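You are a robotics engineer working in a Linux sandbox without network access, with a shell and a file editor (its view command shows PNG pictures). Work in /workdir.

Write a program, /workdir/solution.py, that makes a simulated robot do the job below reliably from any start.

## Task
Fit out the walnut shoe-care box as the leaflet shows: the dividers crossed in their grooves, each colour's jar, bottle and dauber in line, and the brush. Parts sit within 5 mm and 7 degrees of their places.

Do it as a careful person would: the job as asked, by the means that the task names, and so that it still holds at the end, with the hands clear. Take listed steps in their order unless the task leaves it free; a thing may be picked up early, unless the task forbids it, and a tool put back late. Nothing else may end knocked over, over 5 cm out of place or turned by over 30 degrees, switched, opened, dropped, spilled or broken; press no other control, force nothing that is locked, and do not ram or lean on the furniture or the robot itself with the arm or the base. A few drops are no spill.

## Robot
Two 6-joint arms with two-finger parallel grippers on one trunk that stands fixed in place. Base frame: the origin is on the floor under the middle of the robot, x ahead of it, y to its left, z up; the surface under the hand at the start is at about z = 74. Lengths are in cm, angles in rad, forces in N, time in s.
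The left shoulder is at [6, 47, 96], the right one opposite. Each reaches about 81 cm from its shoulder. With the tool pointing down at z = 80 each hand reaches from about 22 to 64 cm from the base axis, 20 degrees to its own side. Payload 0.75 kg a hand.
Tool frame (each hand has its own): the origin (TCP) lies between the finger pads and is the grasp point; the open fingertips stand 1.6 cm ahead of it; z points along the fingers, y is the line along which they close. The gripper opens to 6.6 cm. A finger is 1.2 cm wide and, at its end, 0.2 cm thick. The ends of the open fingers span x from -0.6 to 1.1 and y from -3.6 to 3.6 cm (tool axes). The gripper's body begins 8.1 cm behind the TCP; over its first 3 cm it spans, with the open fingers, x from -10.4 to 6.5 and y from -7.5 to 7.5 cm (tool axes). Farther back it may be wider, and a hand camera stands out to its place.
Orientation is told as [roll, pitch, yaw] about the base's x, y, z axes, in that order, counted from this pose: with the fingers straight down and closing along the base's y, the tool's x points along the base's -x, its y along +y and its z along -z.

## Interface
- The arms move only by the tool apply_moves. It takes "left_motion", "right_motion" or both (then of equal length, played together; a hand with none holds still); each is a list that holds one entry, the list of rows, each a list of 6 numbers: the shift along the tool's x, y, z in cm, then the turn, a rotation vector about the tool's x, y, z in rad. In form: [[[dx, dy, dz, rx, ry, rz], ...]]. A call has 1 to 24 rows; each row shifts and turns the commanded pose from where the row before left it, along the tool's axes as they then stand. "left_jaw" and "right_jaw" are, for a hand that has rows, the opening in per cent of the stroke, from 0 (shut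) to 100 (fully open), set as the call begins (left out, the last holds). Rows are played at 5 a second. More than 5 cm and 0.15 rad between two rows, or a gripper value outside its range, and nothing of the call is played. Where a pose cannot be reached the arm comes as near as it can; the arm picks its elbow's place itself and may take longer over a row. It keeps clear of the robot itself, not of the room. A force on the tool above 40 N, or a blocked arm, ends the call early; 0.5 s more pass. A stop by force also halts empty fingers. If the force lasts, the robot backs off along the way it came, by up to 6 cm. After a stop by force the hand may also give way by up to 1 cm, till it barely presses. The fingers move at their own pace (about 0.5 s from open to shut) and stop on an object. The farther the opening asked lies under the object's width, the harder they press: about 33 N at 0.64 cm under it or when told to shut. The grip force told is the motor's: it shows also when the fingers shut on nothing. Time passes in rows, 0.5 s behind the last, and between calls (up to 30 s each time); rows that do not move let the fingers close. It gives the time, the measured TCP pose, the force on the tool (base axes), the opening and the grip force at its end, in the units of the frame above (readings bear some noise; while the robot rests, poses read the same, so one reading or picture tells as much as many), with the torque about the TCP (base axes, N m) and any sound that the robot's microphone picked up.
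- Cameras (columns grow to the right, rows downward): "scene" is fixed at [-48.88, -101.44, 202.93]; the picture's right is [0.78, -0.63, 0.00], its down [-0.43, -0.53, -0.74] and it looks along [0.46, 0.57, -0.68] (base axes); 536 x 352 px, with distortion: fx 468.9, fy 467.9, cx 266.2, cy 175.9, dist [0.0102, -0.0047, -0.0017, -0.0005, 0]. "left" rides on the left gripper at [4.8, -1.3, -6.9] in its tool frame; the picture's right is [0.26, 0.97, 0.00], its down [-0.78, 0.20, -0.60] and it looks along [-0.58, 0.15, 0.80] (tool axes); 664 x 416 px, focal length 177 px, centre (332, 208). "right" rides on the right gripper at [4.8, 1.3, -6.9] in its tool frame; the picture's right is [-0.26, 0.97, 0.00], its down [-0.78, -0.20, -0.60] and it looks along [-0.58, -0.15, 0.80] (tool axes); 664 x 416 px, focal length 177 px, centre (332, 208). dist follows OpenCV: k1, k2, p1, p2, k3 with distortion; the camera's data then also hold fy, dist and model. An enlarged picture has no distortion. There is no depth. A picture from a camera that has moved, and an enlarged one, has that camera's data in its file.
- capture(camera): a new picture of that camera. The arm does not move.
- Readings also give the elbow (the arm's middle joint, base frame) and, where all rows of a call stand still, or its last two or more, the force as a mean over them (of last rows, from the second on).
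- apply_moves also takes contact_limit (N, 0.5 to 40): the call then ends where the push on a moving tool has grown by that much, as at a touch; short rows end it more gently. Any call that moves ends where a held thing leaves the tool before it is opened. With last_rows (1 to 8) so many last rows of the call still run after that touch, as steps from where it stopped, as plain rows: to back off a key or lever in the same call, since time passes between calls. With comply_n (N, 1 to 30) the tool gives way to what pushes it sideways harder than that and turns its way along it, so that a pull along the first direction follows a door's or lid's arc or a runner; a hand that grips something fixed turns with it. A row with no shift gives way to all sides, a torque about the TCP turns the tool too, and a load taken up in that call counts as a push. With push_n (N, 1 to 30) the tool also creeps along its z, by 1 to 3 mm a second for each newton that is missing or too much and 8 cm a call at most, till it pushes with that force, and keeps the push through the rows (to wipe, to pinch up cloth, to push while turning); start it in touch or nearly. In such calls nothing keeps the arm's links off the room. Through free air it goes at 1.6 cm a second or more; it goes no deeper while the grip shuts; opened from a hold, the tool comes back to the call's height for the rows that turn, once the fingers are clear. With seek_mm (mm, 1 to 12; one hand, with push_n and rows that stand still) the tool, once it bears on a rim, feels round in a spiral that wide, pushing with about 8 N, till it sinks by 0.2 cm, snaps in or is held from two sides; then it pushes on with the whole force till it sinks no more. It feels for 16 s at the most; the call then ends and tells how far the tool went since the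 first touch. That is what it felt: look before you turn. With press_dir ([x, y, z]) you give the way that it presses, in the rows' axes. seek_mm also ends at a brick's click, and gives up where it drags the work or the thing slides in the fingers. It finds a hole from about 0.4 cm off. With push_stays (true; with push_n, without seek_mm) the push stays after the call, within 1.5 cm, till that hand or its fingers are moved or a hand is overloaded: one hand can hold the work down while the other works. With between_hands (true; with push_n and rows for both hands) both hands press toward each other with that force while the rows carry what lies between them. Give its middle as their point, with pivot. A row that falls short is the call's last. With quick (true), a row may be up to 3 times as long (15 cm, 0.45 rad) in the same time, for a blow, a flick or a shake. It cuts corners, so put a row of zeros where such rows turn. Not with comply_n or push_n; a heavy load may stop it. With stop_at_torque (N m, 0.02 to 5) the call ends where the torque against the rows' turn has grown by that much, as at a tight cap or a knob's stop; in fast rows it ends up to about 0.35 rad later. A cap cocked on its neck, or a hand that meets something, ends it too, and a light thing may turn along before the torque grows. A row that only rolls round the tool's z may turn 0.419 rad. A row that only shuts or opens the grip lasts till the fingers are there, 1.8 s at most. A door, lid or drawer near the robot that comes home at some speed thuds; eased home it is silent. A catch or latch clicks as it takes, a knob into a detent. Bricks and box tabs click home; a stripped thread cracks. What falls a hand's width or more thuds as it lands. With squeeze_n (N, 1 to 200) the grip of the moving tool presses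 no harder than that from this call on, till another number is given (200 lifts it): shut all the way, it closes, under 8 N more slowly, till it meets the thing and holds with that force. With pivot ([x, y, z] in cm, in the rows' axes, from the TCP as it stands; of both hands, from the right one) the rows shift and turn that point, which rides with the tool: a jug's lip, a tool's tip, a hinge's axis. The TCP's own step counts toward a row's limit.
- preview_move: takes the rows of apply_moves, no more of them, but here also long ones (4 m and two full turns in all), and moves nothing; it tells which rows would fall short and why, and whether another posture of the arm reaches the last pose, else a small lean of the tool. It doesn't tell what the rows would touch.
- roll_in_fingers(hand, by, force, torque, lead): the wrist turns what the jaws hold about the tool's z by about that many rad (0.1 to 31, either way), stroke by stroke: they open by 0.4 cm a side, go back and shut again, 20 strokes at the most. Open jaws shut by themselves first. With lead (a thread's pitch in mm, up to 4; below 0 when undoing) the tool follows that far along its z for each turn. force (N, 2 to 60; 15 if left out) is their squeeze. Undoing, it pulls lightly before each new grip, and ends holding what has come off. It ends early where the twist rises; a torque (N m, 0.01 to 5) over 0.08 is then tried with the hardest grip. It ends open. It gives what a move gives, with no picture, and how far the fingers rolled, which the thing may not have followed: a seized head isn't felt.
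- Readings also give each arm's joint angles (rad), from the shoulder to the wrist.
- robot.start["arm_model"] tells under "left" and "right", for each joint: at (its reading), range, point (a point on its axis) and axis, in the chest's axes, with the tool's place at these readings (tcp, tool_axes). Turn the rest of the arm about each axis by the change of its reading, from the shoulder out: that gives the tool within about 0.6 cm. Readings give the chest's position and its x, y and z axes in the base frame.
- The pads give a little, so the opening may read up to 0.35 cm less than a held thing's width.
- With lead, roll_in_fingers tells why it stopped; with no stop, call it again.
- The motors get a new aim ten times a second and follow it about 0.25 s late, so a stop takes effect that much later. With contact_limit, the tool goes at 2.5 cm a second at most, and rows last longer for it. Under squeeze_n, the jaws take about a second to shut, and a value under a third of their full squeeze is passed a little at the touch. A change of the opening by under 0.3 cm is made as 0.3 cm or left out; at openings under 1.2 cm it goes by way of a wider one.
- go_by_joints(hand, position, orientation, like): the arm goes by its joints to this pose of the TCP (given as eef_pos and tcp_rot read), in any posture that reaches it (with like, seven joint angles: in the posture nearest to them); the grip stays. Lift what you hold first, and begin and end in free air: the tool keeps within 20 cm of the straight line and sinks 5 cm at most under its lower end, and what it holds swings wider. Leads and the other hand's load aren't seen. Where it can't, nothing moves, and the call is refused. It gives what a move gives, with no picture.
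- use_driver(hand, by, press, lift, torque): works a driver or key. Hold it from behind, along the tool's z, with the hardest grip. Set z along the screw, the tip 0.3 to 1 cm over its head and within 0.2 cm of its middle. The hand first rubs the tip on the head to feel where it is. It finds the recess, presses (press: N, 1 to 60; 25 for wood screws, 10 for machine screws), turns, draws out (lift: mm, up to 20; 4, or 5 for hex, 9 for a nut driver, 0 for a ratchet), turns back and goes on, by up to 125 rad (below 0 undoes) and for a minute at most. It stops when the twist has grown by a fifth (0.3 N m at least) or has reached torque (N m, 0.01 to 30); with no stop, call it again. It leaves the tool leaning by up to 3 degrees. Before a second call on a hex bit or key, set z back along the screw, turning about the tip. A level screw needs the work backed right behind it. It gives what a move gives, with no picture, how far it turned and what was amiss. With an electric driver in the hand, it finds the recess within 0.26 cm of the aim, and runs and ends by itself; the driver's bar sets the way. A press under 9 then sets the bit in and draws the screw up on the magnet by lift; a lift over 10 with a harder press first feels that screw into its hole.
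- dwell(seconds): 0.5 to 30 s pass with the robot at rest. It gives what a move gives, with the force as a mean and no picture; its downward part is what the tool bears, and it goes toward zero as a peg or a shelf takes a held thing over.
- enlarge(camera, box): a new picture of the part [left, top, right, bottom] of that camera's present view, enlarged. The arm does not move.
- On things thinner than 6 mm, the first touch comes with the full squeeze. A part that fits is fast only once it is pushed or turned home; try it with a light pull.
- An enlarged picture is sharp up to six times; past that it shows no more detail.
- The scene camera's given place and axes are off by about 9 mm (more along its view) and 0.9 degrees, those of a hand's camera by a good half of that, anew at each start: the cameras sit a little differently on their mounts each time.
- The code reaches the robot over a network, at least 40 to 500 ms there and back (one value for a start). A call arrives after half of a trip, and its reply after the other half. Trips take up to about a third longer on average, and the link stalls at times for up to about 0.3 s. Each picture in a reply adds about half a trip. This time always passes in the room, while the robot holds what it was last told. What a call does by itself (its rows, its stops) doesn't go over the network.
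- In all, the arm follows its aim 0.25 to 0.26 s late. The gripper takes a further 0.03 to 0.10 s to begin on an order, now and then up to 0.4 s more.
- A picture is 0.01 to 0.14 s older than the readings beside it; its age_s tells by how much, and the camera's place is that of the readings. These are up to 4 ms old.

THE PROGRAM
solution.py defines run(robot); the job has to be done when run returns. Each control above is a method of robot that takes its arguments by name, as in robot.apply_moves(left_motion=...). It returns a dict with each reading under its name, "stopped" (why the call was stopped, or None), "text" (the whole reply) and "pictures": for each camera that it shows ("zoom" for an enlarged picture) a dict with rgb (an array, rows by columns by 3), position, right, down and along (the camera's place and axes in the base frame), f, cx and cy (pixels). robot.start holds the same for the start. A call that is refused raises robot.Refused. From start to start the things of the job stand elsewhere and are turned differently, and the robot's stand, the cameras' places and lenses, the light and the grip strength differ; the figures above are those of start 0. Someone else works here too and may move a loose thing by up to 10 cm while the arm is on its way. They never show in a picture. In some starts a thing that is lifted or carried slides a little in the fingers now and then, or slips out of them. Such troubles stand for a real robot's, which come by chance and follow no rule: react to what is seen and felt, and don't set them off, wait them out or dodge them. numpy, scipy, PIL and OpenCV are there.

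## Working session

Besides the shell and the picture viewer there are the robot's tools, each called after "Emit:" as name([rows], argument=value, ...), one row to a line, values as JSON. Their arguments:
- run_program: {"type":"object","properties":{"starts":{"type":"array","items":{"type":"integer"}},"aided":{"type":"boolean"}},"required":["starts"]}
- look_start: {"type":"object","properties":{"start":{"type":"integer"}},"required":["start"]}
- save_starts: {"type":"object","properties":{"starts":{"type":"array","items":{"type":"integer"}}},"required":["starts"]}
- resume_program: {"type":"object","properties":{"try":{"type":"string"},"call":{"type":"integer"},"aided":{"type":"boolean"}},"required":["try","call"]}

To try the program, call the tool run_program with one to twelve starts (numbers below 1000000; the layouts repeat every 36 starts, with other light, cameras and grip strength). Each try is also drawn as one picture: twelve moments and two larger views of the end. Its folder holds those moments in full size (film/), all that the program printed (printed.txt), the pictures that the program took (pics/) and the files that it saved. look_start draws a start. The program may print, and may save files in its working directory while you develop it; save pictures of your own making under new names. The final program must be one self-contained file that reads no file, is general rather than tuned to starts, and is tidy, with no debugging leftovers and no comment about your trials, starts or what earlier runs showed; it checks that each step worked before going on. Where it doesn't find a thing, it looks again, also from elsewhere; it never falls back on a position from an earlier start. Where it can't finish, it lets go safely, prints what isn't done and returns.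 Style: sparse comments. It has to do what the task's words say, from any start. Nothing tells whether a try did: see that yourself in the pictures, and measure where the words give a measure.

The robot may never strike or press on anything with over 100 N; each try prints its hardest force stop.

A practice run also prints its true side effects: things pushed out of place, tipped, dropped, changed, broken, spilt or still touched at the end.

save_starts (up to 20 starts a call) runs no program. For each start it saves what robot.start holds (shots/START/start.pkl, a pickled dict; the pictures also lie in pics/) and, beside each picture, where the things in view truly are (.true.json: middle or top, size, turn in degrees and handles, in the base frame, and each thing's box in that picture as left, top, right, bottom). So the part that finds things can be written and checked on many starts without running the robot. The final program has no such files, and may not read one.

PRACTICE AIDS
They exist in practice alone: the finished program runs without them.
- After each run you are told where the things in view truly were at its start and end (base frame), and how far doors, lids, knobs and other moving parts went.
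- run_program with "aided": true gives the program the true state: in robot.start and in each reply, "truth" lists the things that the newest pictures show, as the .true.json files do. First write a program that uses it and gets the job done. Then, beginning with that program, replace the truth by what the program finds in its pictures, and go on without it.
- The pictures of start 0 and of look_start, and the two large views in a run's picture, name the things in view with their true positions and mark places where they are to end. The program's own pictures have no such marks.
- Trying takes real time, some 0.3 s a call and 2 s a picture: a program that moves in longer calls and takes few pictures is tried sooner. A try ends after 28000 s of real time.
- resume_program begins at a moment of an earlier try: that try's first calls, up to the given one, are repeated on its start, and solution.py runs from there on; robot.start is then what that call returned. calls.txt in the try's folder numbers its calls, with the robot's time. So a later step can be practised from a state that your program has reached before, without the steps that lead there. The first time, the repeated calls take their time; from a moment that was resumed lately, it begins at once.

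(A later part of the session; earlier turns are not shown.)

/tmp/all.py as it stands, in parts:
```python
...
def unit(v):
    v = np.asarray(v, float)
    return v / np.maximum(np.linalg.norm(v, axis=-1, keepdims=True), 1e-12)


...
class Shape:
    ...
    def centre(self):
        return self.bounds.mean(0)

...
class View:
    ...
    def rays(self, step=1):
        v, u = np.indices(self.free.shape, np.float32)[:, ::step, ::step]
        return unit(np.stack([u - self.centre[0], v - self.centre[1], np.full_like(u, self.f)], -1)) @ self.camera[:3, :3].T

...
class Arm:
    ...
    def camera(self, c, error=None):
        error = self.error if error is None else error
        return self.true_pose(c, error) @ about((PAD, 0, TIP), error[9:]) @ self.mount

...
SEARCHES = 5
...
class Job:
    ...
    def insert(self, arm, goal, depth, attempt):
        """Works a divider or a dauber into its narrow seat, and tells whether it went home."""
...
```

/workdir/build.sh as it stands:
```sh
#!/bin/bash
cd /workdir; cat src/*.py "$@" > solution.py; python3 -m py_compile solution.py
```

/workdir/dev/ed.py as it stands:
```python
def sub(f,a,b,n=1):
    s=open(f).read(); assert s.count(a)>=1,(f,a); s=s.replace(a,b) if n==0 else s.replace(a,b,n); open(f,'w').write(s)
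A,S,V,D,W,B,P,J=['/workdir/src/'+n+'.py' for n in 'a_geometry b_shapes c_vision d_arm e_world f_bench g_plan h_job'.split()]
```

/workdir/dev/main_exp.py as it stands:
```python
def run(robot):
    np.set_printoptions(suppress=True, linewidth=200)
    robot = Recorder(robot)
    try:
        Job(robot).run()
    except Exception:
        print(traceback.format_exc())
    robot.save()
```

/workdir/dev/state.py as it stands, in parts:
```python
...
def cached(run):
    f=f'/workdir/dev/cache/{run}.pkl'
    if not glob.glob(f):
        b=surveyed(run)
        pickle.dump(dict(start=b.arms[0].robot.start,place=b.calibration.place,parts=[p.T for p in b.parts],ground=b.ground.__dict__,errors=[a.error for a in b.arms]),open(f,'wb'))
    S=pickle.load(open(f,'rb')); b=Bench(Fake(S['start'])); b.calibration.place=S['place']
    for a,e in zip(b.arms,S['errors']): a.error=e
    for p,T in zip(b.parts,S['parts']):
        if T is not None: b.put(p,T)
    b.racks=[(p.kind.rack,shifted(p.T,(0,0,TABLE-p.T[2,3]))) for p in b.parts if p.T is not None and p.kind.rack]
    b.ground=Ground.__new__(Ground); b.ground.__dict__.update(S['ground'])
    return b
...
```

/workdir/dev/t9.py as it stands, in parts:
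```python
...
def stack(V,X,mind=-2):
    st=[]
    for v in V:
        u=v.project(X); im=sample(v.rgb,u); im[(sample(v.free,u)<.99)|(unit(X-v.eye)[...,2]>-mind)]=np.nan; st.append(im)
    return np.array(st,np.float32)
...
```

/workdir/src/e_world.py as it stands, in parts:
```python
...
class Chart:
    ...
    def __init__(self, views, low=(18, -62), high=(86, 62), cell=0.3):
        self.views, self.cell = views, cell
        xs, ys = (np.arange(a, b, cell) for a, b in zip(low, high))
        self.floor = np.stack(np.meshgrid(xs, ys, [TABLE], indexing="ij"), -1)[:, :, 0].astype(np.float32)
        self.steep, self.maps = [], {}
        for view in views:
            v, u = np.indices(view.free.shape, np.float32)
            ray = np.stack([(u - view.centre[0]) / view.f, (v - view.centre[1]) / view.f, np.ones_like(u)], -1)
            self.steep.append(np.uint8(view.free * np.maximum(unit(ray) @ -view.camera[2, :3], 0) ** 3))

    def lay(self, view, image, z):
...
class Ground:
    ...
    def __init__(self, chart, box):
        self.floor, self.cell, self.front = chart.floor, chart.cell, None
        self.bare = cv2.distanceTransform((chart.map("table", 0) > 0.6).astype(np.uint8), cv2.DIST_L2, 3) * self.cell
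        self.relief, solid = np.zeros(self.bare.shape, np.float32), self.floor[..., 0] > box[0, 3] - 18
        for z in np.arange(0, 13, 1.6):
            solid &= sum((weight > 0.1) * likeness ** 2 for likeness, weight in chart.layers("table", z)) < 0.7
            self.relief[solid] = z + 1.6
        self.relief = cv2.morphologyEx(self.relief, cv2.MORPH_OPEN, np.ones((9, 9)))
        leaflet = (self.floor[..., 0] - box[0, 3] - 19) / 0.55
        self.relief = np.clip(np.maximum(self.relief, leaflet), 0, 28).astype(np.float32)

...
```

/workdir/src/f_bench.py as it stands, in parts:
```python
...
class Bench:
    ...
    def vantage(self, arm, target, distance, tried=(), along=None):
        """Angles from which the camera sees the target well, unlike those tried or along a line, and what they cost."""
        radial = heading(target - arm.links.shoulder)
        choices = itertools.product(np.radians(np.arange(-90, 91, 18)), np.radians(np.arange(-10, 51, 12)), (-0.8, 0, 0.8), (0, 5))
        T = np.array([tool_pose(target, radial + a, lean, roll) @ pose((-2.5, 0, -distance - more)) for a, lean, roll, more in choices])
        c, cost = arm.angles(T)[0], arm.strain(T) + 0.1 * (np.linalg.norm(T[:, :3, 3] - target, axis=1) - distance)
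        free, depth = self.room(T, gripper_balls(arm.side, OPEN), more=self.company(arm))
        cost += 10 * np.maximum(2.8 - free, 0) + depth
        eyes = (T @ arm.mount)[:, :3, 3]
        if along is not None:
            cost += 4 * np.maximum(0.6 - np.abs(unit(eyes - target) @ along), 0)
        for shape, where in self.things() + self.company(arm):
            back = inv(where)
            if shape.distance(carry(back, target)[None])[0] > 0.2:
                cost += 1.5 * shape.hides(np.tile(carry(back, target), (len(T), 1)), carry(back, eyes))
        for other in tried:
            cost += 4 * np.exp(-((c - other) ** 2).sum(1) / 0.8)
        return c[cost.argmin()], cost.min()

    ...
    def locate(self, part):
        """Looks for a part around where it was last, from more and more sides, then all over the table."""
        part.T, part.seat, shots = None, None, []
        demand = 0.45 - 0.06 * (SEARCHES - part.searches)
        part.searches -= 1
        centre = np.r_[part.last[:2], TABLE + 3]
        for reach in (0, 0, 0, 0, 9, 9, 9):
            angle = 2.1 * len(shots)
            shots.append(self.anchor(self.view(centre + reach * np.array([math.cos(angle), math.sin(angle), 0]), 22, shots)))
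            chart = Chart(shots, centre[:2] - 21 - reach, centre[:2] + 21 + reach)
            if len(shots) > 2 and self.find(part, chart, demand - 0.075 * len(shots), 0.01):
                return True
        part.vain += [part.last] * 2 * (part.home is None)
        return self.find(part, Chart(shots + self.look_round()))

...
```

View /workdir/view/a.png

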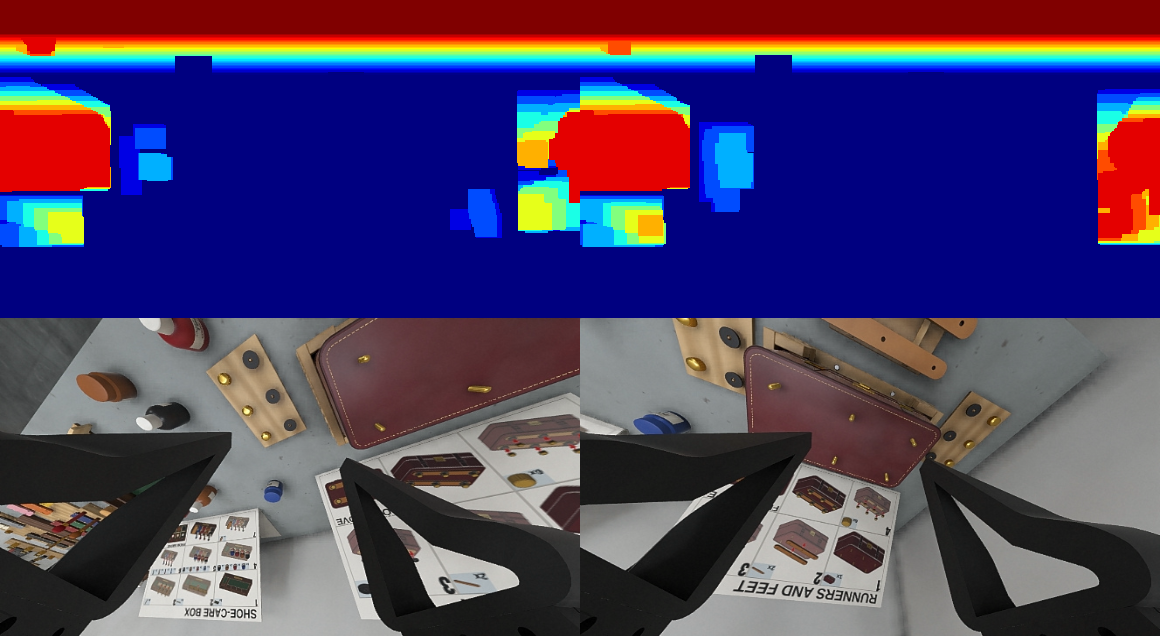

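```bash
cd /workdir/dev; python3 - <<'E'
import sys; sys.path.insert(0,'/workdir/dev')
from ed import *
sub(W,'for z in np.arange(0, 13, 1.6):','for z in np.arange(0, 17, 1.6):')
sub(B,'cost += 10 * np.maximum(2.8 - free, 0) + depth','cost += 10 * np.maximum(2.8 - free, 0) + 4 * depth')
sub(B,'demand = 0.45 - 0.06 * (SEARCHES - part.searches)','demand = (0.2 if part.home is None else 0.45) - 0.06 * (SEARCHES - part.searches)')
sub(B,'part.vain += [part.last] * 2 * (part.home is None)','part.vain += [part.last] if part.home is None else []')
sub(W,'''        self.steep, self.maps = [], {}
        for view in views:
            v, u = np.indices(view.free.shape, np.float32)
            ray = np.stack([(u - view.centre[0]) / view.f, (v - view.centre[1]) / view.f, np.ones_like(u)], -1)
            self.steep.append(np.uint8(view.free * np.maximum(unit(ray) @ -view.camera[2, :3], 0) ** 3))
''','''        self.steep, self.maps = [np.uint8(view.free * np.maximum(-view.rays()[..., 2], 0) ** 3) for view in views], {}
''')
E
cd ..; ./build.sh dev/hook.py dev/main_exp.py
```

```text
(no output)
```

Emit:
run_program(starts=[2062,1005,2022,2015,2102,2053,2094,2065], aided=true)

```text
start 2062: the program ran to its end; ended at 1114 s after 414 calls; force stops 1, the hardest at 40 N; side effects: feet bag was pushed out of place; picture: runs/041_start2062/film.png
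truly, at the start (base frame, cm): walnut shoe-care box middle [52.7, -11.5, 76.2], turned -90.0 degrees; long divider middle [39.1, -15.8, 76.5], turned -82.0 degrees; short divider middle [39.2, -33.8, 76.5], turned 16.0 degrees; short divider middle [40.4, -37.9, 76.5], turned 16.0 degrees; short divider middle [41.6, -41.9, 76.5], turned 16.0 degrees; black polish jar middle [66.1, -20.2, 76.6], turned 80.0 degrees; black tint bottle middle [44.8, 14.5, 78.2], turned -58.0 degrees; black dauber middle [65.8, -44.2, 79.8], turned -90.0 degrees; brown polish jar middle [36.6, 9.8, 76.6], turned 14.0 degrees; brown tint bottle middle [64.8, 2.0, 78.2], turned 97.0 degrees; brown dauber middle [57.4, -44.3, 79.8], turned -90.0 degrees; red polish jar middle [67.4, -12.4, 76.6], turned -92.0 degrees; red tint bottle middle [37.8, 27.4, 78.2], turned 169.0 degrees; red dauber middle [53.2, -44.3, 79.8], turned -90.0 degrees; blue polish jar middle [71.3, 20.4, 76.6], turned -64.0 degrees; blue tint bottle middle [53.2, 13.6, 78.2], turned 41.0 degrees
truly, at the end (base frame, cm): walnut shoe-care box middle [52.7, -11.5, 76.2], turned -90.0 degrees; long divider middle [51.6, -8.8, 76.7], turned -90.0 degrees; short divider middle [39.2, -33.7, 76.5], turned 16.0 degrees; short divider middle [40.3, -37.8, 76.5], turned 16.0 degrees; short divider middle [51.6, -14.6, 76.7], turned 0.0 degrees; black polish jar middle [66.1, -20.2, 76.6], turned 80.0 degrees; black tint bottle middle [44.8, 14.5, 78.2], turned -58.0 degrees; black dauber middle [65.8, -44.2, 79.8], turned -90.0 degrees; brown polish jar middle [36.6, 9.8, 76.6], turned 14.0 degrees; brown tint bottle middle [64.8, 2.0, 78.2], turned 97.0 degrees; brown dauber middle [57.4, -44.3, 79.8], turned -90.0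 degrees; red polish jar middle [67.4, -12.4, 76.6], turned -92.0 degrees; red tint bottle middle [37.8, 27.4, 78.2], turned 169.0 degrees; red dauber middle [53.2, -44.3, 79.8], turned -90.0 degrees; blue polish jar middle [71.3, 20.4, 76.6], turned -64.0 degrees; blue tint bottle middle [53.2, 13.6, 78.2], turned 41.0 degrees

start 1005: the program ran to its end; ended at 906 s after 482 calls; force stops 0; side effects: none; picture: runs/041_start1005/film.png
truly, at the start (base frame, cm): walnut shoe-care box middle [48.9, -3.0, 76.2], turned 89.0 degrees; long divider middle [27.2, 4.0, 76.5], turned -80.0 degrees; short divider middle [28.6, -14.5, 76.5], turned 5.0 degrees; short divider middle [29.0, -18.7, 76.5], turned 5.0 degrees; short divider middle [29.4, -22.9, 76.5], turned 5.0 degrees; black polish jar middle [44.2, 24.7, 76.6], turned 171.0 degrees; black tint bottle middle [35.0, 34.6, 78.2], turned 17.0 degrees; black dauber middle [53.6, -26.1, 79.8], turned -88.0 degrees; brown polish jar middle [27.4, 20.9, 76.6], turned -122.0 degrees; brown tint bottle middle [59.9, 37.1, 78.2], turned -79.0 degrees; brown dauber middle [45.2, -26.4, 79.8], turned -88.0 degrees; red polish jar middle [52.3, 21.1, 76.6], turned 58.0 degrees; red tint bottle middle [25.6, 32.2, 78.2], turned 116.0 degrees; red dauber middle [41.0, -26.5, 79.8], turned -88.0 degrees; blue polish jar middle [35.6, 25.9, 76.6], turned -62.0 degrees; blue tint bottle middle [62.2, 28.4, 78.2], turned -59.0 degrees
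truly, at the end (base frame, cm): walnut shoe-care box middle [48.9, -3.0, 76.2], turned 89.0 degrees; long divider middle [50.0, -5.8, 76.7], turned -91.0 degrees; short divider middle [49.9, -5.8, 76.7], turned 179.0 degrees; short divider middle [49.8, -11.6, 76.7], turned -1.0 degrees; short divider middle [50.1, 0.0, 76.7], turned 179.0 degrees; black polish jar middle [52.9, -14.5, 77.6], turned 79.0 degrees; black tint bottle middle [46.8, -14.5, 79.2], turned 121.0 degrees; black dauber middle [42.6, -14.4, 80.2], turned -74.0 degrees; brown polish jar middle [52.9, -8.6, 77.6], turned 147.0 degrees; brown tint bottle middle [47.3, -8.7, 79.2], turned 175.0 degrees; brown dauber middle [42.6, -8.5, 80.2], turned -74.0 degrees; red polish jar middle [52.8, -3.0, 77.6], turned 117.0 degrees; red tint bottle middle [47.2, -2.9, 79.2], turned -125.0 degrees; red dauber middle [42.8, -2.8, 80.2], turned -44.0 degrees; blue polish jar middle [53.2, 2.6, 77.6], turned 162.0 degrees; blue tint bottle middle [47.3, 2.9, 79.2], turned -90.0 degrees

start 2022: the program ran to its end; ended at 1210 s after 588 calls; force stops 0; side effects: none; picture: runs/041_start2022/film.png
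truly, at the start (base frame, cm): walnut shoe-care box middle [52.4, 1.2, 76.2], turned -89.0 degrees; long divider middle [36.6, -0.2, 76.5], turned -105.0 degrees; short divider middle [39.0, -18.4, 76.5], turned -5.0 degrees; short divider middle [38.7, -22.6, 76.5], turned -5.0 degrees; short divider middle [38.3, -26.8, 76.5], turned -5.0 degrees; black polish jar middle [55.9, 23.3, 76.6], turned -120.0 degrees; black tint bottle middle [45.4, 34.1, 78.2], turned -127.0 degrees; black dauber middle [63.0, -28.8, 79.8], turned -100.0 degrees; brown polish jar middle [35.2, 25.6, 76.6], turned -97.0 degrees; brown tint bottle middle [67.1, 11.8, 78.2], turned -172.0 degrees; brown dauber middle [54.8, -27.3, 79.8], turned -100.0 degrees; red polish jar middle [65.1, 34.8, 76.6], turned 49.0 degrees; red tint bottle middle [64.0, 22.9, 78.2], turned -175.0 degrees; red dauber middle [50.6, -26.6, 79.8], turned -100.0 degrees; blue polish jar middle [47.3, 23.3, 76.6], turned -53.0 degrees; blue tint bottle middle [67.6, -7.9, 78.2], turned -101.0 degrees
truly, at the end (base frame, cm): walnut shoe-care box middle [52.3, 1.2, 76.2], turned -89.0 degrees; long divider middle [51.1, 3.9, 76.7], turned -89.0 degrees; short divider middle [51.2, -1.8, 76.7], turned -179.0 degrees; short divider middle [51.1, 4.0, 76.7], turned 1.0 degrees; short divider middle [51.0, 9.7, 76.7], turned -179.0 degrees; black polish jar middle [48.1, 12.4, 77.6], turned -134.0 degrees; black tint bottle middle [54.0, 12.8, 79.2], turned -110.0 degrees; black dauber middle [58.2, 12.7, 80.2], turned 172.0 degrees; brown polish jar middle [48.2, 6.8, 77.6], turned -35.0 degrees; brown tint bottle middle [54.1, 6.8, 79.2], turned 144.0 degrees; brown dauber middle [58.4, 7.0, 80.2], turned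 -53.0 degrees; red polish jar middle [48.4, 1.1, 77.6], turned 36.0 degrees; red tint bottle middle [54.3, 1.1, 79.2], turned -173.0 degrees; red dauber middle [58.6, 1.2, 80.2], turned 7.0 degrees; blue polish jar middle [48.5, -5.0, 77.6], turned 24.0 degrees; blue tint bottle middle [54.2, -4.8, 79.2], turned -55.0 degrees

start 2015: the program ran to its end; ended at 966 s after 511 calls; force stops 0; side effects: none; picture: runs/041_start2015/film.png
truly, at the start (base frame, cm): walnut shoe-care box middle [48.5, -8.2, 76.2], turned -90.0 degrees; long divider middle [33.7, -13.9, 76.5], turned -99.0 degrees; short divider middle [37.8, -30.5, 76.5], turned 1.0 degrees; short divider middle [37.9, -34.7, 76.5], turned 1.0 degrees; short divider middle [38.0, -38.9, 76.5], turned 1.0 degrees; black polish jar middle [46.9, 14.9, 76.6], turned -92.0 degrees; black tint bottle middle [28.4, 6.0, 78.2], turned -25.0 degrees; black dauber middle [64.7, -39.2, 79.8], turned -107.0 degrees; brown polish jar middle [38.0, 13.8, 76.6], turned -91.0 degrees; brown tint bottle middle [56.9, 21.5, 78.2], turned 147.0 degrees; brown dauber middle [56.6, -36.8, 79.8], turned -107.0 degrees; red polish jar middle [62.3, 10.9, 76.6], turned -55.0 degrees; red tint bottle middle [32.2, 27.1, 78.2], turned -57.0 degrees; red dauber middle [52.6, -35.6, 79.8], turned -107.0 degrees; blue polish jar middle [43.7, 25.4, 76.6], turned -131.0 degrees; blue tint bottle middle [69.6, 21.0, 78.2], turned -45.0 degrees
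truly, at the end (base frame, cm): walnut shoe-care box middle [48.5, -8.2, 76.2], turned -90.0 degrees; long divider middle [47.4, -5.4, 76.7], turned -91.0 degrees; short divider middle [47.4, -11.2, 76.7], turned 0.0 degrees; short divider middle [47.4, -5.4, 76.7], turned 180.0 degrees; short divider middle [47.4, 0.4, 76.7], turned 180.0 degrees; black polish jar middle [44.8, 3.2, 77.6], turned -107.0 degrees; black tint bottle middle [50.3, 3.3, 79.2], turned -55.0 degrees; black dauber middle [54.9, 3.2, 80.2], turned -137.0 degrees; brown polish jar middle [44.8, -2.8, 77.6], turned -152.0 degrees; brown tint bottle middle [50.4, -2.4, 79.2], turned 87.0 degrees; red polish jar middle [44.7, -8.4, 77.6], turned -70.0 degrees; red tint bottle middle [50.3, -8.3, 79.2], turned 152.0 degrees; red dauber middle [54.6, -8.3, 80.2], turned -47.0 degrees; blue polish jar middle [44.7, -14.3, 77.6], turned 94.0 degrees; blue tint bottle middle [50.2, -14.0, 79.2], turned -180.0 degrees; buffing brush middle [48.4, -20.0, 77.5], turned -90.0 degrees

start 2102: the program ran to its end; ended at 1202 s after 543 calls; force stops 0; side effects: none; picture: runs/041_start2102/film.png
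truly, at the start (base frame, cm): walnut shoe-care box middle [42.2, -8.4, 76.2], turned 91.0 degrees; long divider middle [28.7, -5.6, 76.5], turned -88.0 degrees; short divider middle [28.6, -29.7, 76.5], turned 5.0 degrees; short divider middle [29.0, -33.9, 76.5], turned 5.0 degrees; short divider middle [29.3, -38.1, 76.5], turned 5.0 degrees; black polish jar middle [47.3, 11.7, 76.6], turned -103.0 degrees; black tint bottle middle [45.8, 20.2, 78.2], turned -97.0 degrees; black dauber middle [59.5, -40.1, 79.8], turned -98.0 degrees; brown polish jar middle [27.0, 10.8, 76.6], turned -174.0 degrees; brown tint bottle middle [53.4, 20.5, 78.2], turned -31.0 degrees; brown dauber middle [51.2, -39.0, 79.8], turned -98.0 degrees; red polish jar middle [56.1, -17.5, 76.6], turned 23.0 degrees; red tint bottle middle [27.0, 22.7, 78.2], turned 155.0 degrees; red dauber middle [47.0, -38.4, 79.8], turned -98.0 degrees; blue polish jar middle [34.9, 15.1, 76.6], turned -52.0 degrees; blue tint bottle middle [54.7, 5.1, 78.2], turned 70.0 degrees
truly, at the end (base frame, cm): walnut shoe-care box middle [42.1, -8.4, 76.2], turned 91.0 degrees; long divider middle [43.3, -11.2, 76.7], turned -89.0 degrees; short divider middle [43.5, -16.9, 76.7], turned 1.0 degrees; short divider middle [43.4, -11.2, 76.7], turned 2.0 degrees; short divider middle [43.2, -5.4, 76.7], turned -179.0 degrees; black polish jar middle [46.6, -19.7, 77.6], turned -177.0 degrees; black tint bottle middle [40.7, -20.0, 79.2], turned 77.0 degrees; black dauber middle [36.2, -20.0, 80.2], turned -67.0 degrees; brown polish jar middle [46.2, -13.9, 77.6], turned 158.0 degrees; brown tint bottle middle [40.5, -14.1, 79.2], turned 15.0 degrees; brown dauber middle [36.0, -14.2, 80.2], turned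 -52.0 degrees; red polish jar middle [46.2, -8.1, 77.6], turned 54.0 degrees; red tint bottle middle [40.4, -8.4, 79.2], turned 21.0 degrees; red dauber middle [36.0, -8.5, 80.2], turned -67.0 degrees; blue polish jar middle [46.0, -2.6, 77.6], turned 7.0 degrees; blue tint bottle middle [40.2, -2.7, 79.2], turned 41.0 degrees

start 2053: the program ran to its end; ended at 1024 s after 524 calls; force stops 0; side effects: none; picture: runs/041_start2053/film.png
truly, at the start (base frame, cm): walnut shoe-care box middle [42.5, -3.6, 76.2], turned -82.0 degrees; long divider middle [26.3, -1.4, 76.5], turned -86.0 degrees; short divider middle [31.1, -25.8, 76.5], turned 11.0 degrees; short divider middle [31.9, -29.9, 76.5], turned 11.0 degrees; short divider middle [32.7, -34.0, 76.5], turned 11.0 degrees; black polish jar middle [42.1, 17.6, 76.6], turned -109.0 degrees; black tint bottle middle [31.1, 25.7, 78.2], turned 136.0 degrees; black dauber middle [56.8, -31.3, 79.8], turned -72.0 degrees; brown polish jar middle [26.9, 15.7, 76.6], turned 118.0 degrees; brown tint bottle middle [66.6, 21.1, 78.2], turned 167.0 degrees; brown dauber middle [48.8, -33.9, 79.8], turned -72.0 degrees; red polish jar middle [56.8, 5.2, 76.6], turned -18.0 degrees; red tint bottle middle [25.2, 33.7, 78.2], turned 83.0 degrees; red dauber middle [44.8, -35.2, 79.8], turned -72.0 degrees; blue polish jar middle [51.7, 25.7, 76.6], turned -166.0 degrees; blue tint bottle middle [40.8, 28.8, 78.2], turned 119.0 degrees
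truly, at the end (base frame, cm): walnut shoe-care box middle [42.5, -3.7, 76.2], turned -82.0 degrees; long divider middle [41.1, -1.1, 76.7], turned -82.0 degrees; short divider middle [41.8, -6.8, 76.7], turned 8.0 degrees; short divider middle [41.1, -1.0, 76.7], turned -172.0 degrees; short divider middle [40.2, 4.7, 76.7], turned -173.0 degrees; black polish jar middle [37.1, 7.0, 77.6], turned -116.0 degrees; black tint bottle middle [42.9, 7.8, 79.2], turned 143.0 degrees; black dauber middle [47.2, 8.6, 80.2], turned -138.0 degrees; brown polish jar middle [37.9, 1.4, 77.6], turned 96.0 degrees; brown tint bottle middle [43.7, 2.2, 79.2], turned 159.0 degrees; brown dauber middle [47.8, 2.8, 80.2], turned 56.0 degrees; red polish jar middle [38.8, -4.3, 77.6], turned -10.0 degrees; red tint bottle middle [44.3, -3.5, 79.2], turned -60.0 degrees; red dauber middle [48.6, -3.1, 80.2], turned -5.0 degrees; blue polish jar middle [39.3, -10.3, 77.6], turned 66.0 degrees; blue tint bottle middle [45.1, -9.4, 79.2], turned -29.0 degrees

start 2094: the program ran to its end; ended at 1181 s after 526 calls; force stops 0; side effects: none; picture: runs/041_start2094/film.png
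truly, at the start (base frame, cm): walnut shoe-care box middle [52.4, 1.2, 76.2], turned -89.0 degrees; long divider middle [36.6, -0.2, 76.5], turned -105.0 degrees; short divider middle [39.0, -18.4, 76.5], turned -5.0 degrees; short divider middle [38.7, -22.6, 76.5], turned -5.0 degrees; short divider middle [38.3, -26.8, 76.5], turned -5.0 degrees; black polish jar middle [55.9, 23.3, 76.6], turned -120.0 degrees; black tint bottle middle [45.4, 34.1, 78.2], turned -127.0 degrees; black dauber middle [63.0, -28.8, 79.8], turned -100.0 degrees; brown polish jar middle [35.2, 25.6, 76.6], turned -97.0 degrees; brown tint bottle middle [67.1, 11.8, 78.2], turned -172.0 degrees; brown dauber middle [54.8, -27.3, 79.8], turned -100.0 degrees; red polish jar middle [65.1, 34.8, 76.6], turned 49.0 degrees; red tint bottle middle [64.0, 22.9, 78.2], turned -175.0 degrees; red dauber middle [50.6, -26.6, 79.8], turned -100.0 degrees; blue polish jar middle [47.3, 23.3, 76.6], turned -53.0 degrees; blue tint bottle middle [67.6, -7.9, 78.2], turned -101.0 degrees
truly, at the end (base frame, cm): walnut shoe-care box middle [52.1, 1.2, 76.2], turned -90.0 degrees; long divider middle [51.0, 3.9, 76.7], turned -89.0 degrees; short divider middle [51.0, -1.9, 76.7], turned -179.0 degrees; short divider middle [51.0, 4.0, 76.7], turned 0.0 degrees; short divider middle [50.9, 9.8, 76.7], turned -180.0 degrees; black polish jar middle [48.0, 12.5, 77.6], turned -134.0 degrees; black tint bottle middle [53.8, 12.7, 79.2], turned -111.0 degrees; black dauber middle [58.2, 12.6, 80.2], turned 171.0 degrees; brown polish jar middle [48.1, 6.8, 77.6], turned -36.0 degrees; brown tint bottle middle [54.0, 6.7, 79.2], turned 144.0 degrees; brown dauber middle [58.2, 6.9, 80.2], turned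 -53.0 degrees; red polish jar middle [48.2, 0.9, 77.6], turned 35.0 degrees; red tint bottle middle [54.0, 1.0, 79.2], turned -174.0 degrees; red dauber middle [58.4, 1.1, 80.2], turned 171.0 degrees; blue polish jar middle [48.3, -4.8, 77.6], turned 38.0 degrees; blue tint bottle middle [54.2, -4.5, 79.2], turned -56.0 degrees

start 2065: the program ran to its end; ended at 1338 s after 646 calls; force stops 0; side effects: none; picture: runs/041_start2065/film.png
truly, at the start (base frame, cm): walnut shoe-care box middle [46.2, 9.8, 76.2], turned -91.0 degrees; long divider middle [31.0, 10.3, 76.5], turned -86.0 degrees; short divider middle [36.8, -16.6, 76.5], turned -10.0 degrees; short divider middle [36.1, -20.7, 76.5], turned -10.0 degrees; short divider middle [35.3, -24.9, 76.5], turned -10.0 degrees; black polish jar middle [64.8, 17.7, 76.6], turned -153.0 degrees; black tint bottle middle [40.9, 39.5, 78.2], turned 76.0 degrees; black dauber middle [59.2, -25.1, 79.8], turned -94.0 degrees; brown polish jar middle [30.5, 27.6, 76.6], turned -85.0 degrees; brown tint bottle middle [61.5, 47.1, 78.2], turned 114.0 degrees; brown dauber middle [50.8, -24.4, 79.8], turned -94.0 degrees; red polish jar middle [61.7, 9.6, 76.6], turned -57.0 degrees; red tint bottle middle [30.8, 35.5, 78.2], turned 53.0 degrees; red dauber middle [46.6, -24.1, 79.8], turned -94.0 degrees; blue polish jar middle [63.6, 25.5, 76.6], turned 66.0 degrees; blue tint bottle middle [49.5, 33.5, 78.2], turned -115.0 degrees
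truly, at the end (base frame, cm): walnut shoe-care box middle [46.4, 9.7, 76.2], turned -91.0 degrees; long divider middle [45.3, 12.5, 76.7], turned -91.0 degrees; short divider middle [45.4, 12.4, 76.7], turned 179.0 degrees; short divider middle [45.4, 18.3, 76.7], turned 179.0 degrees; short divider middle [45.2, 6.7, 76.7], turned 179.0 degrees; black polish jar middle [42.7, 21.1, 77.6], turned -79.0 degrees; black tint bottle middle [48.3, 21.1, 79.2], turned 60.0 degrees; black dauber middle [52.7, 21.1, 80.2], turned -80.0 degrees; brown polish jar middle [42.6, 15.4, 77.6], turned -86.0 degrees; brown tint bottle middle [48.3, 15.3, 79.2], turned 83.0 degrees; brown dauber middle [52.6, 15.3, 80.2], turned -5.0 degrees; red polish jar middle [42.3, 9.7, 77.6], turned -25.0 degrees; red tint bottle middle [48.3, 9.5, 79.2], turned -23.0 degrees; red dauber middle [52.7, 9.5, 80.2], turned 40.0 degrees; blue polish jar middle [42.5, 3.9, 77.6], turned 35.0 degrees; blue tint bottle middle [48.1, 3.7, 79.2], turned -175.0 degrees
```

```bash
cd /workdir; python3 dev/judge.py '041_*' | grep -v "find " | cut -c1-140; grep -v "box fit\|\[call" runs/041_start2062/log.txt | sed -n '18,125p' | cut -c1-120
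```

```text
== 041_start1005 | The box is fitted out.
    135 MISHAP the black jar isn't where it was opening 6.6 [44.9 24.4 83.9]
    worst [(0.31, 'brown tint bottle', 0), (0.35, 'blue polish jar', 0)] max tilt 0 13
== 041_start2015 | The box is fitted out.
    worst [(0.31, 'black polish jar', 0), (0.39, 'brown polish jar', 0)] max tilt 0 13
== 041_start2022 | The box is fitted out.
    402 MISHAP the brush can't be put down as it is held opening 3.92 [ 49.9 -10.8  85.7]
    418 MISHAP the brush can't be put down as it is held opening 3.92 [ 40.9 -12.5  83.8]
    worst [(0.2, 'red tint bottle', 0), (0.21, 'blue polish jar', 0)] max tilt 0 13
== 041_start2053 | The box is fitted out.
    236 MISHAP the blue bottle isn't where it was opening 6.6 [41.3 28.2 86.9]
    worst [(0.23, 'black tint bottle', 0), (0.27, 'red polish jar', 0)] max tilt 0 13
== 041_start2062 | Not in place: short divider, short divider, black jar, brown jar, red jar, blue jar, black bottle, b
    175 MISHAP the short divider isn't where it was opening 6.58 [ 36.1 -34.6  82.6]
    208 MISHAP the short divider isn't where it was opening 6.58 [ 44.1 -36.3  82.9]
    279 STOP 338 stopped in row 6 (left hand): the arm was blocked (hand on something outside); the commanded pose is now the measured one
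    280 MISHAP stopped in row 6 (left hand): the arm was blocked (hand on something outside); the commanded pose is now the measured one o
    281 STOP 340 stopped in row 14 (left hand): the arm was blocked (hand on something outside); the commanded pose is now the measured on
    282 MISHAP stopped in row 14 (left hand): the arm was blocked (hand on something outside); the commanded pose is now the measured one 
    310 STOP 389 stopped in row 13 (left hand): the force on the tool passed its limit at 40 N (the readings are from after the stop); the
    311 MISHAP stopped in row 13 (left hand): the force on the tool passed its limit at 40 N (the readings are from after the stop); the c
    329 MISHAP the short divider isn't where it was opening 6.61 [46.8 33.5 80.4]
    worst [(44.1, 'blue polish jar', 0), (44.69, 'black dauber', 0)] max tilt 0 13
== 041_start2065 | The box is fitted out.
    441 MISHAP the fingers missed the brush opening 4.78 [ 66.7 -11.8  79. ]
    446 MISHAP the fingers missed the brush opening 4.81 [ 67.1 -12.   78.6]
    worst [(0.16, 'black polish jar', 0), (0.22, 'blue polish jar', 0)] max tilt 0 13
== 041_start2094 | The box is fitted out.
    worst [(0.39, 'blue tint bottle', 0), (23.26, 'blue dauber', 0)] max tilt 0 14
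== 041_start2102 | The box is fitted out.
    148 MISHAP the fingers missed the black jar opening 4.54 [47.4 10.8 79.2]
    219 STOP 269 stopped in row 5 (left hand): the held thing left the tool; the commanded pose is now the measured one
    220 MISHAP stopped in row 5 (left hand): the held thing left the tool; the commanded pose is now the measured one opening 0.0 [46.3 19
    worst [(0.23, 'black tint bottle', 0), (0.31, 'black polish jar', 0)] max tilt 0 13
   find long divider 1 1.72 0 [ 38.48 -15.64  76.47   0.     0.     1.  ]
   find short divider 1 -0.03 0 [ 35.44 -12.09  76.45   0.     0.     1.  ]
   find short divider 1 1.17 0 [ 38.65 -33.97  76.32   0.     0.     1.  ]
   find short divider 1 -0.03 0 [ 35.4  -12.06  76.58   0.     0.     1.  ]
   find short divider 1 0.9 0 [ 41.   -41.7   76.41   0.     0.     1.  ]
   find short divider 1 0.59 0 [ 52.32 -26.7   76.48   0.     0.     1.  ]
   find short divider 1 -0.16 0 [ 30.56 -23.88  76.5    0.     0.     1.  ]
   find short divider 1 0.66 0 [60.43 -6.61 76.46  0.    0.    1.  ]
   find short divider 1 -0.23 0 [60.59 -6.32 76.5   0.    0.    1.  ]
   find short divider 1 -0.24 0 [ 31.14 -32.57  76.44   0.     0.     1.  ]
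   find short divider 1 0.78 0 [ 41.   -41.69  76.48   0.     0.     1.  ]
  pick long divider right score 0.45 off [-0.06  0.05  0.08  0.    0.   -0.  ] lean 16 cost 0.7  
   down [ 0.012  0.021 -0.084  0.001 -0.005 -0.004]
   opening 0.49 [ 0.001 -0.046 -0.051  0.001 -0.001  0.002]
   lifted [0.27, 0.28] 87 [-0.154  0.009  0.055 -0.001 -0.006  0.003]
   held [0.42, 0.43] 87 [-0.11   0.011  0.051 -0.002  0.001  0.004]
   hover [-0.    -0.092  0.163  0.01  -0.008  0.003]
   work 3.7 2.8 left 2.83 [ 0.059 -0.025 -2.826 -0.001 -0.001 -0.002]
   work 2.8 2.3 left 2.4 [ 0.059 -0.014 -2.404 -0.004  0.002  0.002]
   work 2.3 -0.3 left -0.04 [-0.023 -0.083  0.044 -0.002  0.005  0.002]
  placed long divider 0.62 [ 0.027 -0.022  0.019  0.001  0.    -0.002]
   find short divider 1 1.12 0 [ 40.99 -41.72  76.5    0.     0.     1.  ]
   find short divider 1 1.06 0 [ 39.83 -37.66  76.49   0.     0.     1.  ]
   find short divider 1 1.02 0 [ 41.03 -37.3   76.48   0.     0.     1.  ]
   find short divider 1 0.98 0 [ 41.04 -37.3   76.48   0.     0.     1.  ]
  inspect long divider 0.63 [0.036 0.003]
  pick short divider right score 0.21 off [ 0.04  0.41  0.03  0.    0.   -0.01] lean 0 cost 0.4  
MISHAP the short divider isn't where it was opening 6.58 [ 36.1 -34.6  82.6]
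   find short divider 28 1.05 0 [ 48.81 -17.56  80.12  -0.01  -0.09   1.  ]
   find short divider 28 1.03 0 [ 48.81 -17.55  80.12  -0.01  -0.09   1.  ]
   find short divider 28 1.4 0 [ 62.39 -11.98  76.5    0.     0.     1.  ]
  pick short divider right score 0.31 off [ 0.07  0.09 -0.    0.    0.   -0.  ] lean 0 cost 0.4  
   down [ 0.016 -0.    -0.076  0.    -0.002 -0.   ]
   opening 0.49 [-0.055 -0.045 -0.056 -0.006 -0.001 -0.003]
   lifted [0.27, 0.27] 52 [ 0.001 -0.001  0.039  0.001 -0.002  0.002]
   held [0.37, 0.38] 53 [ 0.024  0.006  0.041 -0.001 -0.002  0.002]
   hover [-0.073  0.013 -0.255  0.004  0.001  0.002]
   work 3.7 2.8 left 2.92 [-0.053  0.016 -2.925 -0.003  0.003  0.001]
   work 2.8 2.3 left 2.46 [ 0.047  0.068 -2.459  0.002 -0.002 -0.004]
   work 2.3 -0.3 left 0.01 [-0.075 -0.005 -0.008 -0.     0.003 -0.001]
  placed short divider 0.75 [ 0.261  0.045  0.174  0.    -0.049  0.003]
  pick short divider right score 0.25 off [ 0.36  0.25  0.    0.    0.   -0.  ] lean 0 cost 1.1  
MISHAP the short divider isn't where it was opening 6.58 [ 44.1 -36.3  82.9]
   find short divider 28 1.06 0 [ 39.75 -37.54  76.54   0.     0.     1.  ]
   find short divider 28 1.02 0 [ 39.76 -37.55  76.56   0.     0.     1.  ]
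   find short divider 28 1.04 0 [ 66.01 -16.79  77.29  -0.12   0.79   0.6 ]
   find short divider 28 1.05 0 [ 66.03 -16.77  77.29  -0.11   0.79   0.61]
   find short divider 28 0.95 0 [ 39.76 -37.55  76.56   0.     0.     1.  ]
   find short divider 28 1.19 0 [39.31 51.19 74.32  0.   -1.   -0.02]
   find short divider 28 1.04 0 [ 51.17 -14.1   80.     0.     0.22   0.98]
   find short divider 28 1.05 0 [ 51.18 -14.09  79.97   0.     0.21   0.98]
   find short divider 28 0.84 0 [48.57 10.68 75.82  0.2  -0.97 -0.13]
   find short divider 28 0.86 0 [ 39.18 -28.16  75.49   0.09  -0.74  -0.67]
   find short divider 28 0.87 0 [ 39.15 -28.16  75.49   0.08  -0.75  -0.66]
   find short divider 28 1.02 0 [38.35 50.15 77.5   0.03 -0.74 -0.67]
   find short divider 28 1.19 0 [47.64 54.65 74.69  0.01 -1.    0.02]
   find short divider 28 1.21 0 [47.63 54.71 74.77 -0.   -1.   -0.01]
   STOP 338 stopped in row 6 (left hand): the arm was blocked (hand on something outside); the commanded pose is now the
MISHAP stopped in row 6 (left hand): the arm was blocked (hand on something outside); the commanded pose is now the meas
   STOP 340 stopped in row 14 (left hand): the arm was blocked (hand on something outside); the commanded pose is now th
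MISHAP stopped in row 14 (left hand): the arm was blocked (hand on something outside); the commanded pose is now the mea
   find short divider 28 0.76 0 [47.72 63.35 76.53 -0.29 -0.62 -0.73]
   find short divider 28 1.05 0 [46.4  51.18 77.76  0.13  0.51  0.85]
   find short divider 28 0.66 0 [47.17 35.34 75.93  0.    0.    1.  ]
   find short divider 28 0.85 0 [46.66 36.32 77.19  0.17 -0.39  0.9 ]
   find short divider 28 0.81 0 [47.33 29.58 74.4  -0.05  1.   -0.08]
   find short divider 28 0.81 0 [ 34.79 -34.58  76.64   0.     0.     1.  ]
   STOP 389 stopped in row 13 (left hand): the force on the tool passed its limit at 40 N (the readings are from after t
MISHAP stopped in row 13 (left hand): the force on the tool passed its limit at 40 N (the readings are from after the st
   find short divider 28 1.06 0 [46.29 54.72 78.1   0.09  0.56  0.83]
   find short divider 28 1.07 0 [46.31 54.66 78.09  0.06  0.56  0.83]
   find short divider 28 0.95 0 [46.44 31.19 77.2   0.38 -0.92 -0.07]
   find short divider 28 0.9 0 [38.   51.03 74.39 -0.02  1.    0.08]
   find short divider 28 0.9 0 [46.68 29.88 74.47  0.06 -1.   -0.03]
  pick short divider left score 0.16 off [-0.11 -0.18 -0.01 -0.01  0.01  0.  ] lean 10 cost 13.0  spare
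MISHAP the short divider isn't where it was opening 6.61 [46.8 33.5 80.4]
Not in place: short divider, short divider, black jar, brown jar, red jar, blue jar, black bottle, brown bottle, red bot
```

```bash
cd /workdir && ls && wc -l src/*.py && cat final.sh build.sh && ls runs | tail -20
```

```text
__pycache__
build.sh
dev
final.sh
final_030.py
pics
runs
shots
solution.py
src
src_019
src_021
src_023
src_025
src_027
src_029
start0
view
   107 src/a_geometry.py
   260 src/b_shapes.py
   236 src/c_vision.py
   265 src/d_arm.py
   319 src/e_world.py
   333 src/f_bench.py
   205 src/g_plan.py
   344 src/h_job.py
  2069 total
#!/bin/sh
# builds the final solution: no debugging lines
cd /workdir && cat src/*.py | grep -v '# dbg$' > solution.py && printf '\n\ndef run(robot):\n    Job(robot).run()\n' >> solution.py && python3 -c "import ast;ast.parse(open('solution.py').read())" && wc -l solution.py
#!/bin/bash
cd /workdir; cat src/*.py "$@" > solution.py; python3 -m py_compile solution.py
030_start1009
031_start1005
040_start2030
040_start2031
040_start2062
040_start2096
040_start2098
040_start2105
040_start2133
040_start2136
040_start2137
040_start2143
041_start1005
041_start2015
041_start2022
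041_start2053
041_start2062
041_start2065
041_start2094
041_start2102
```

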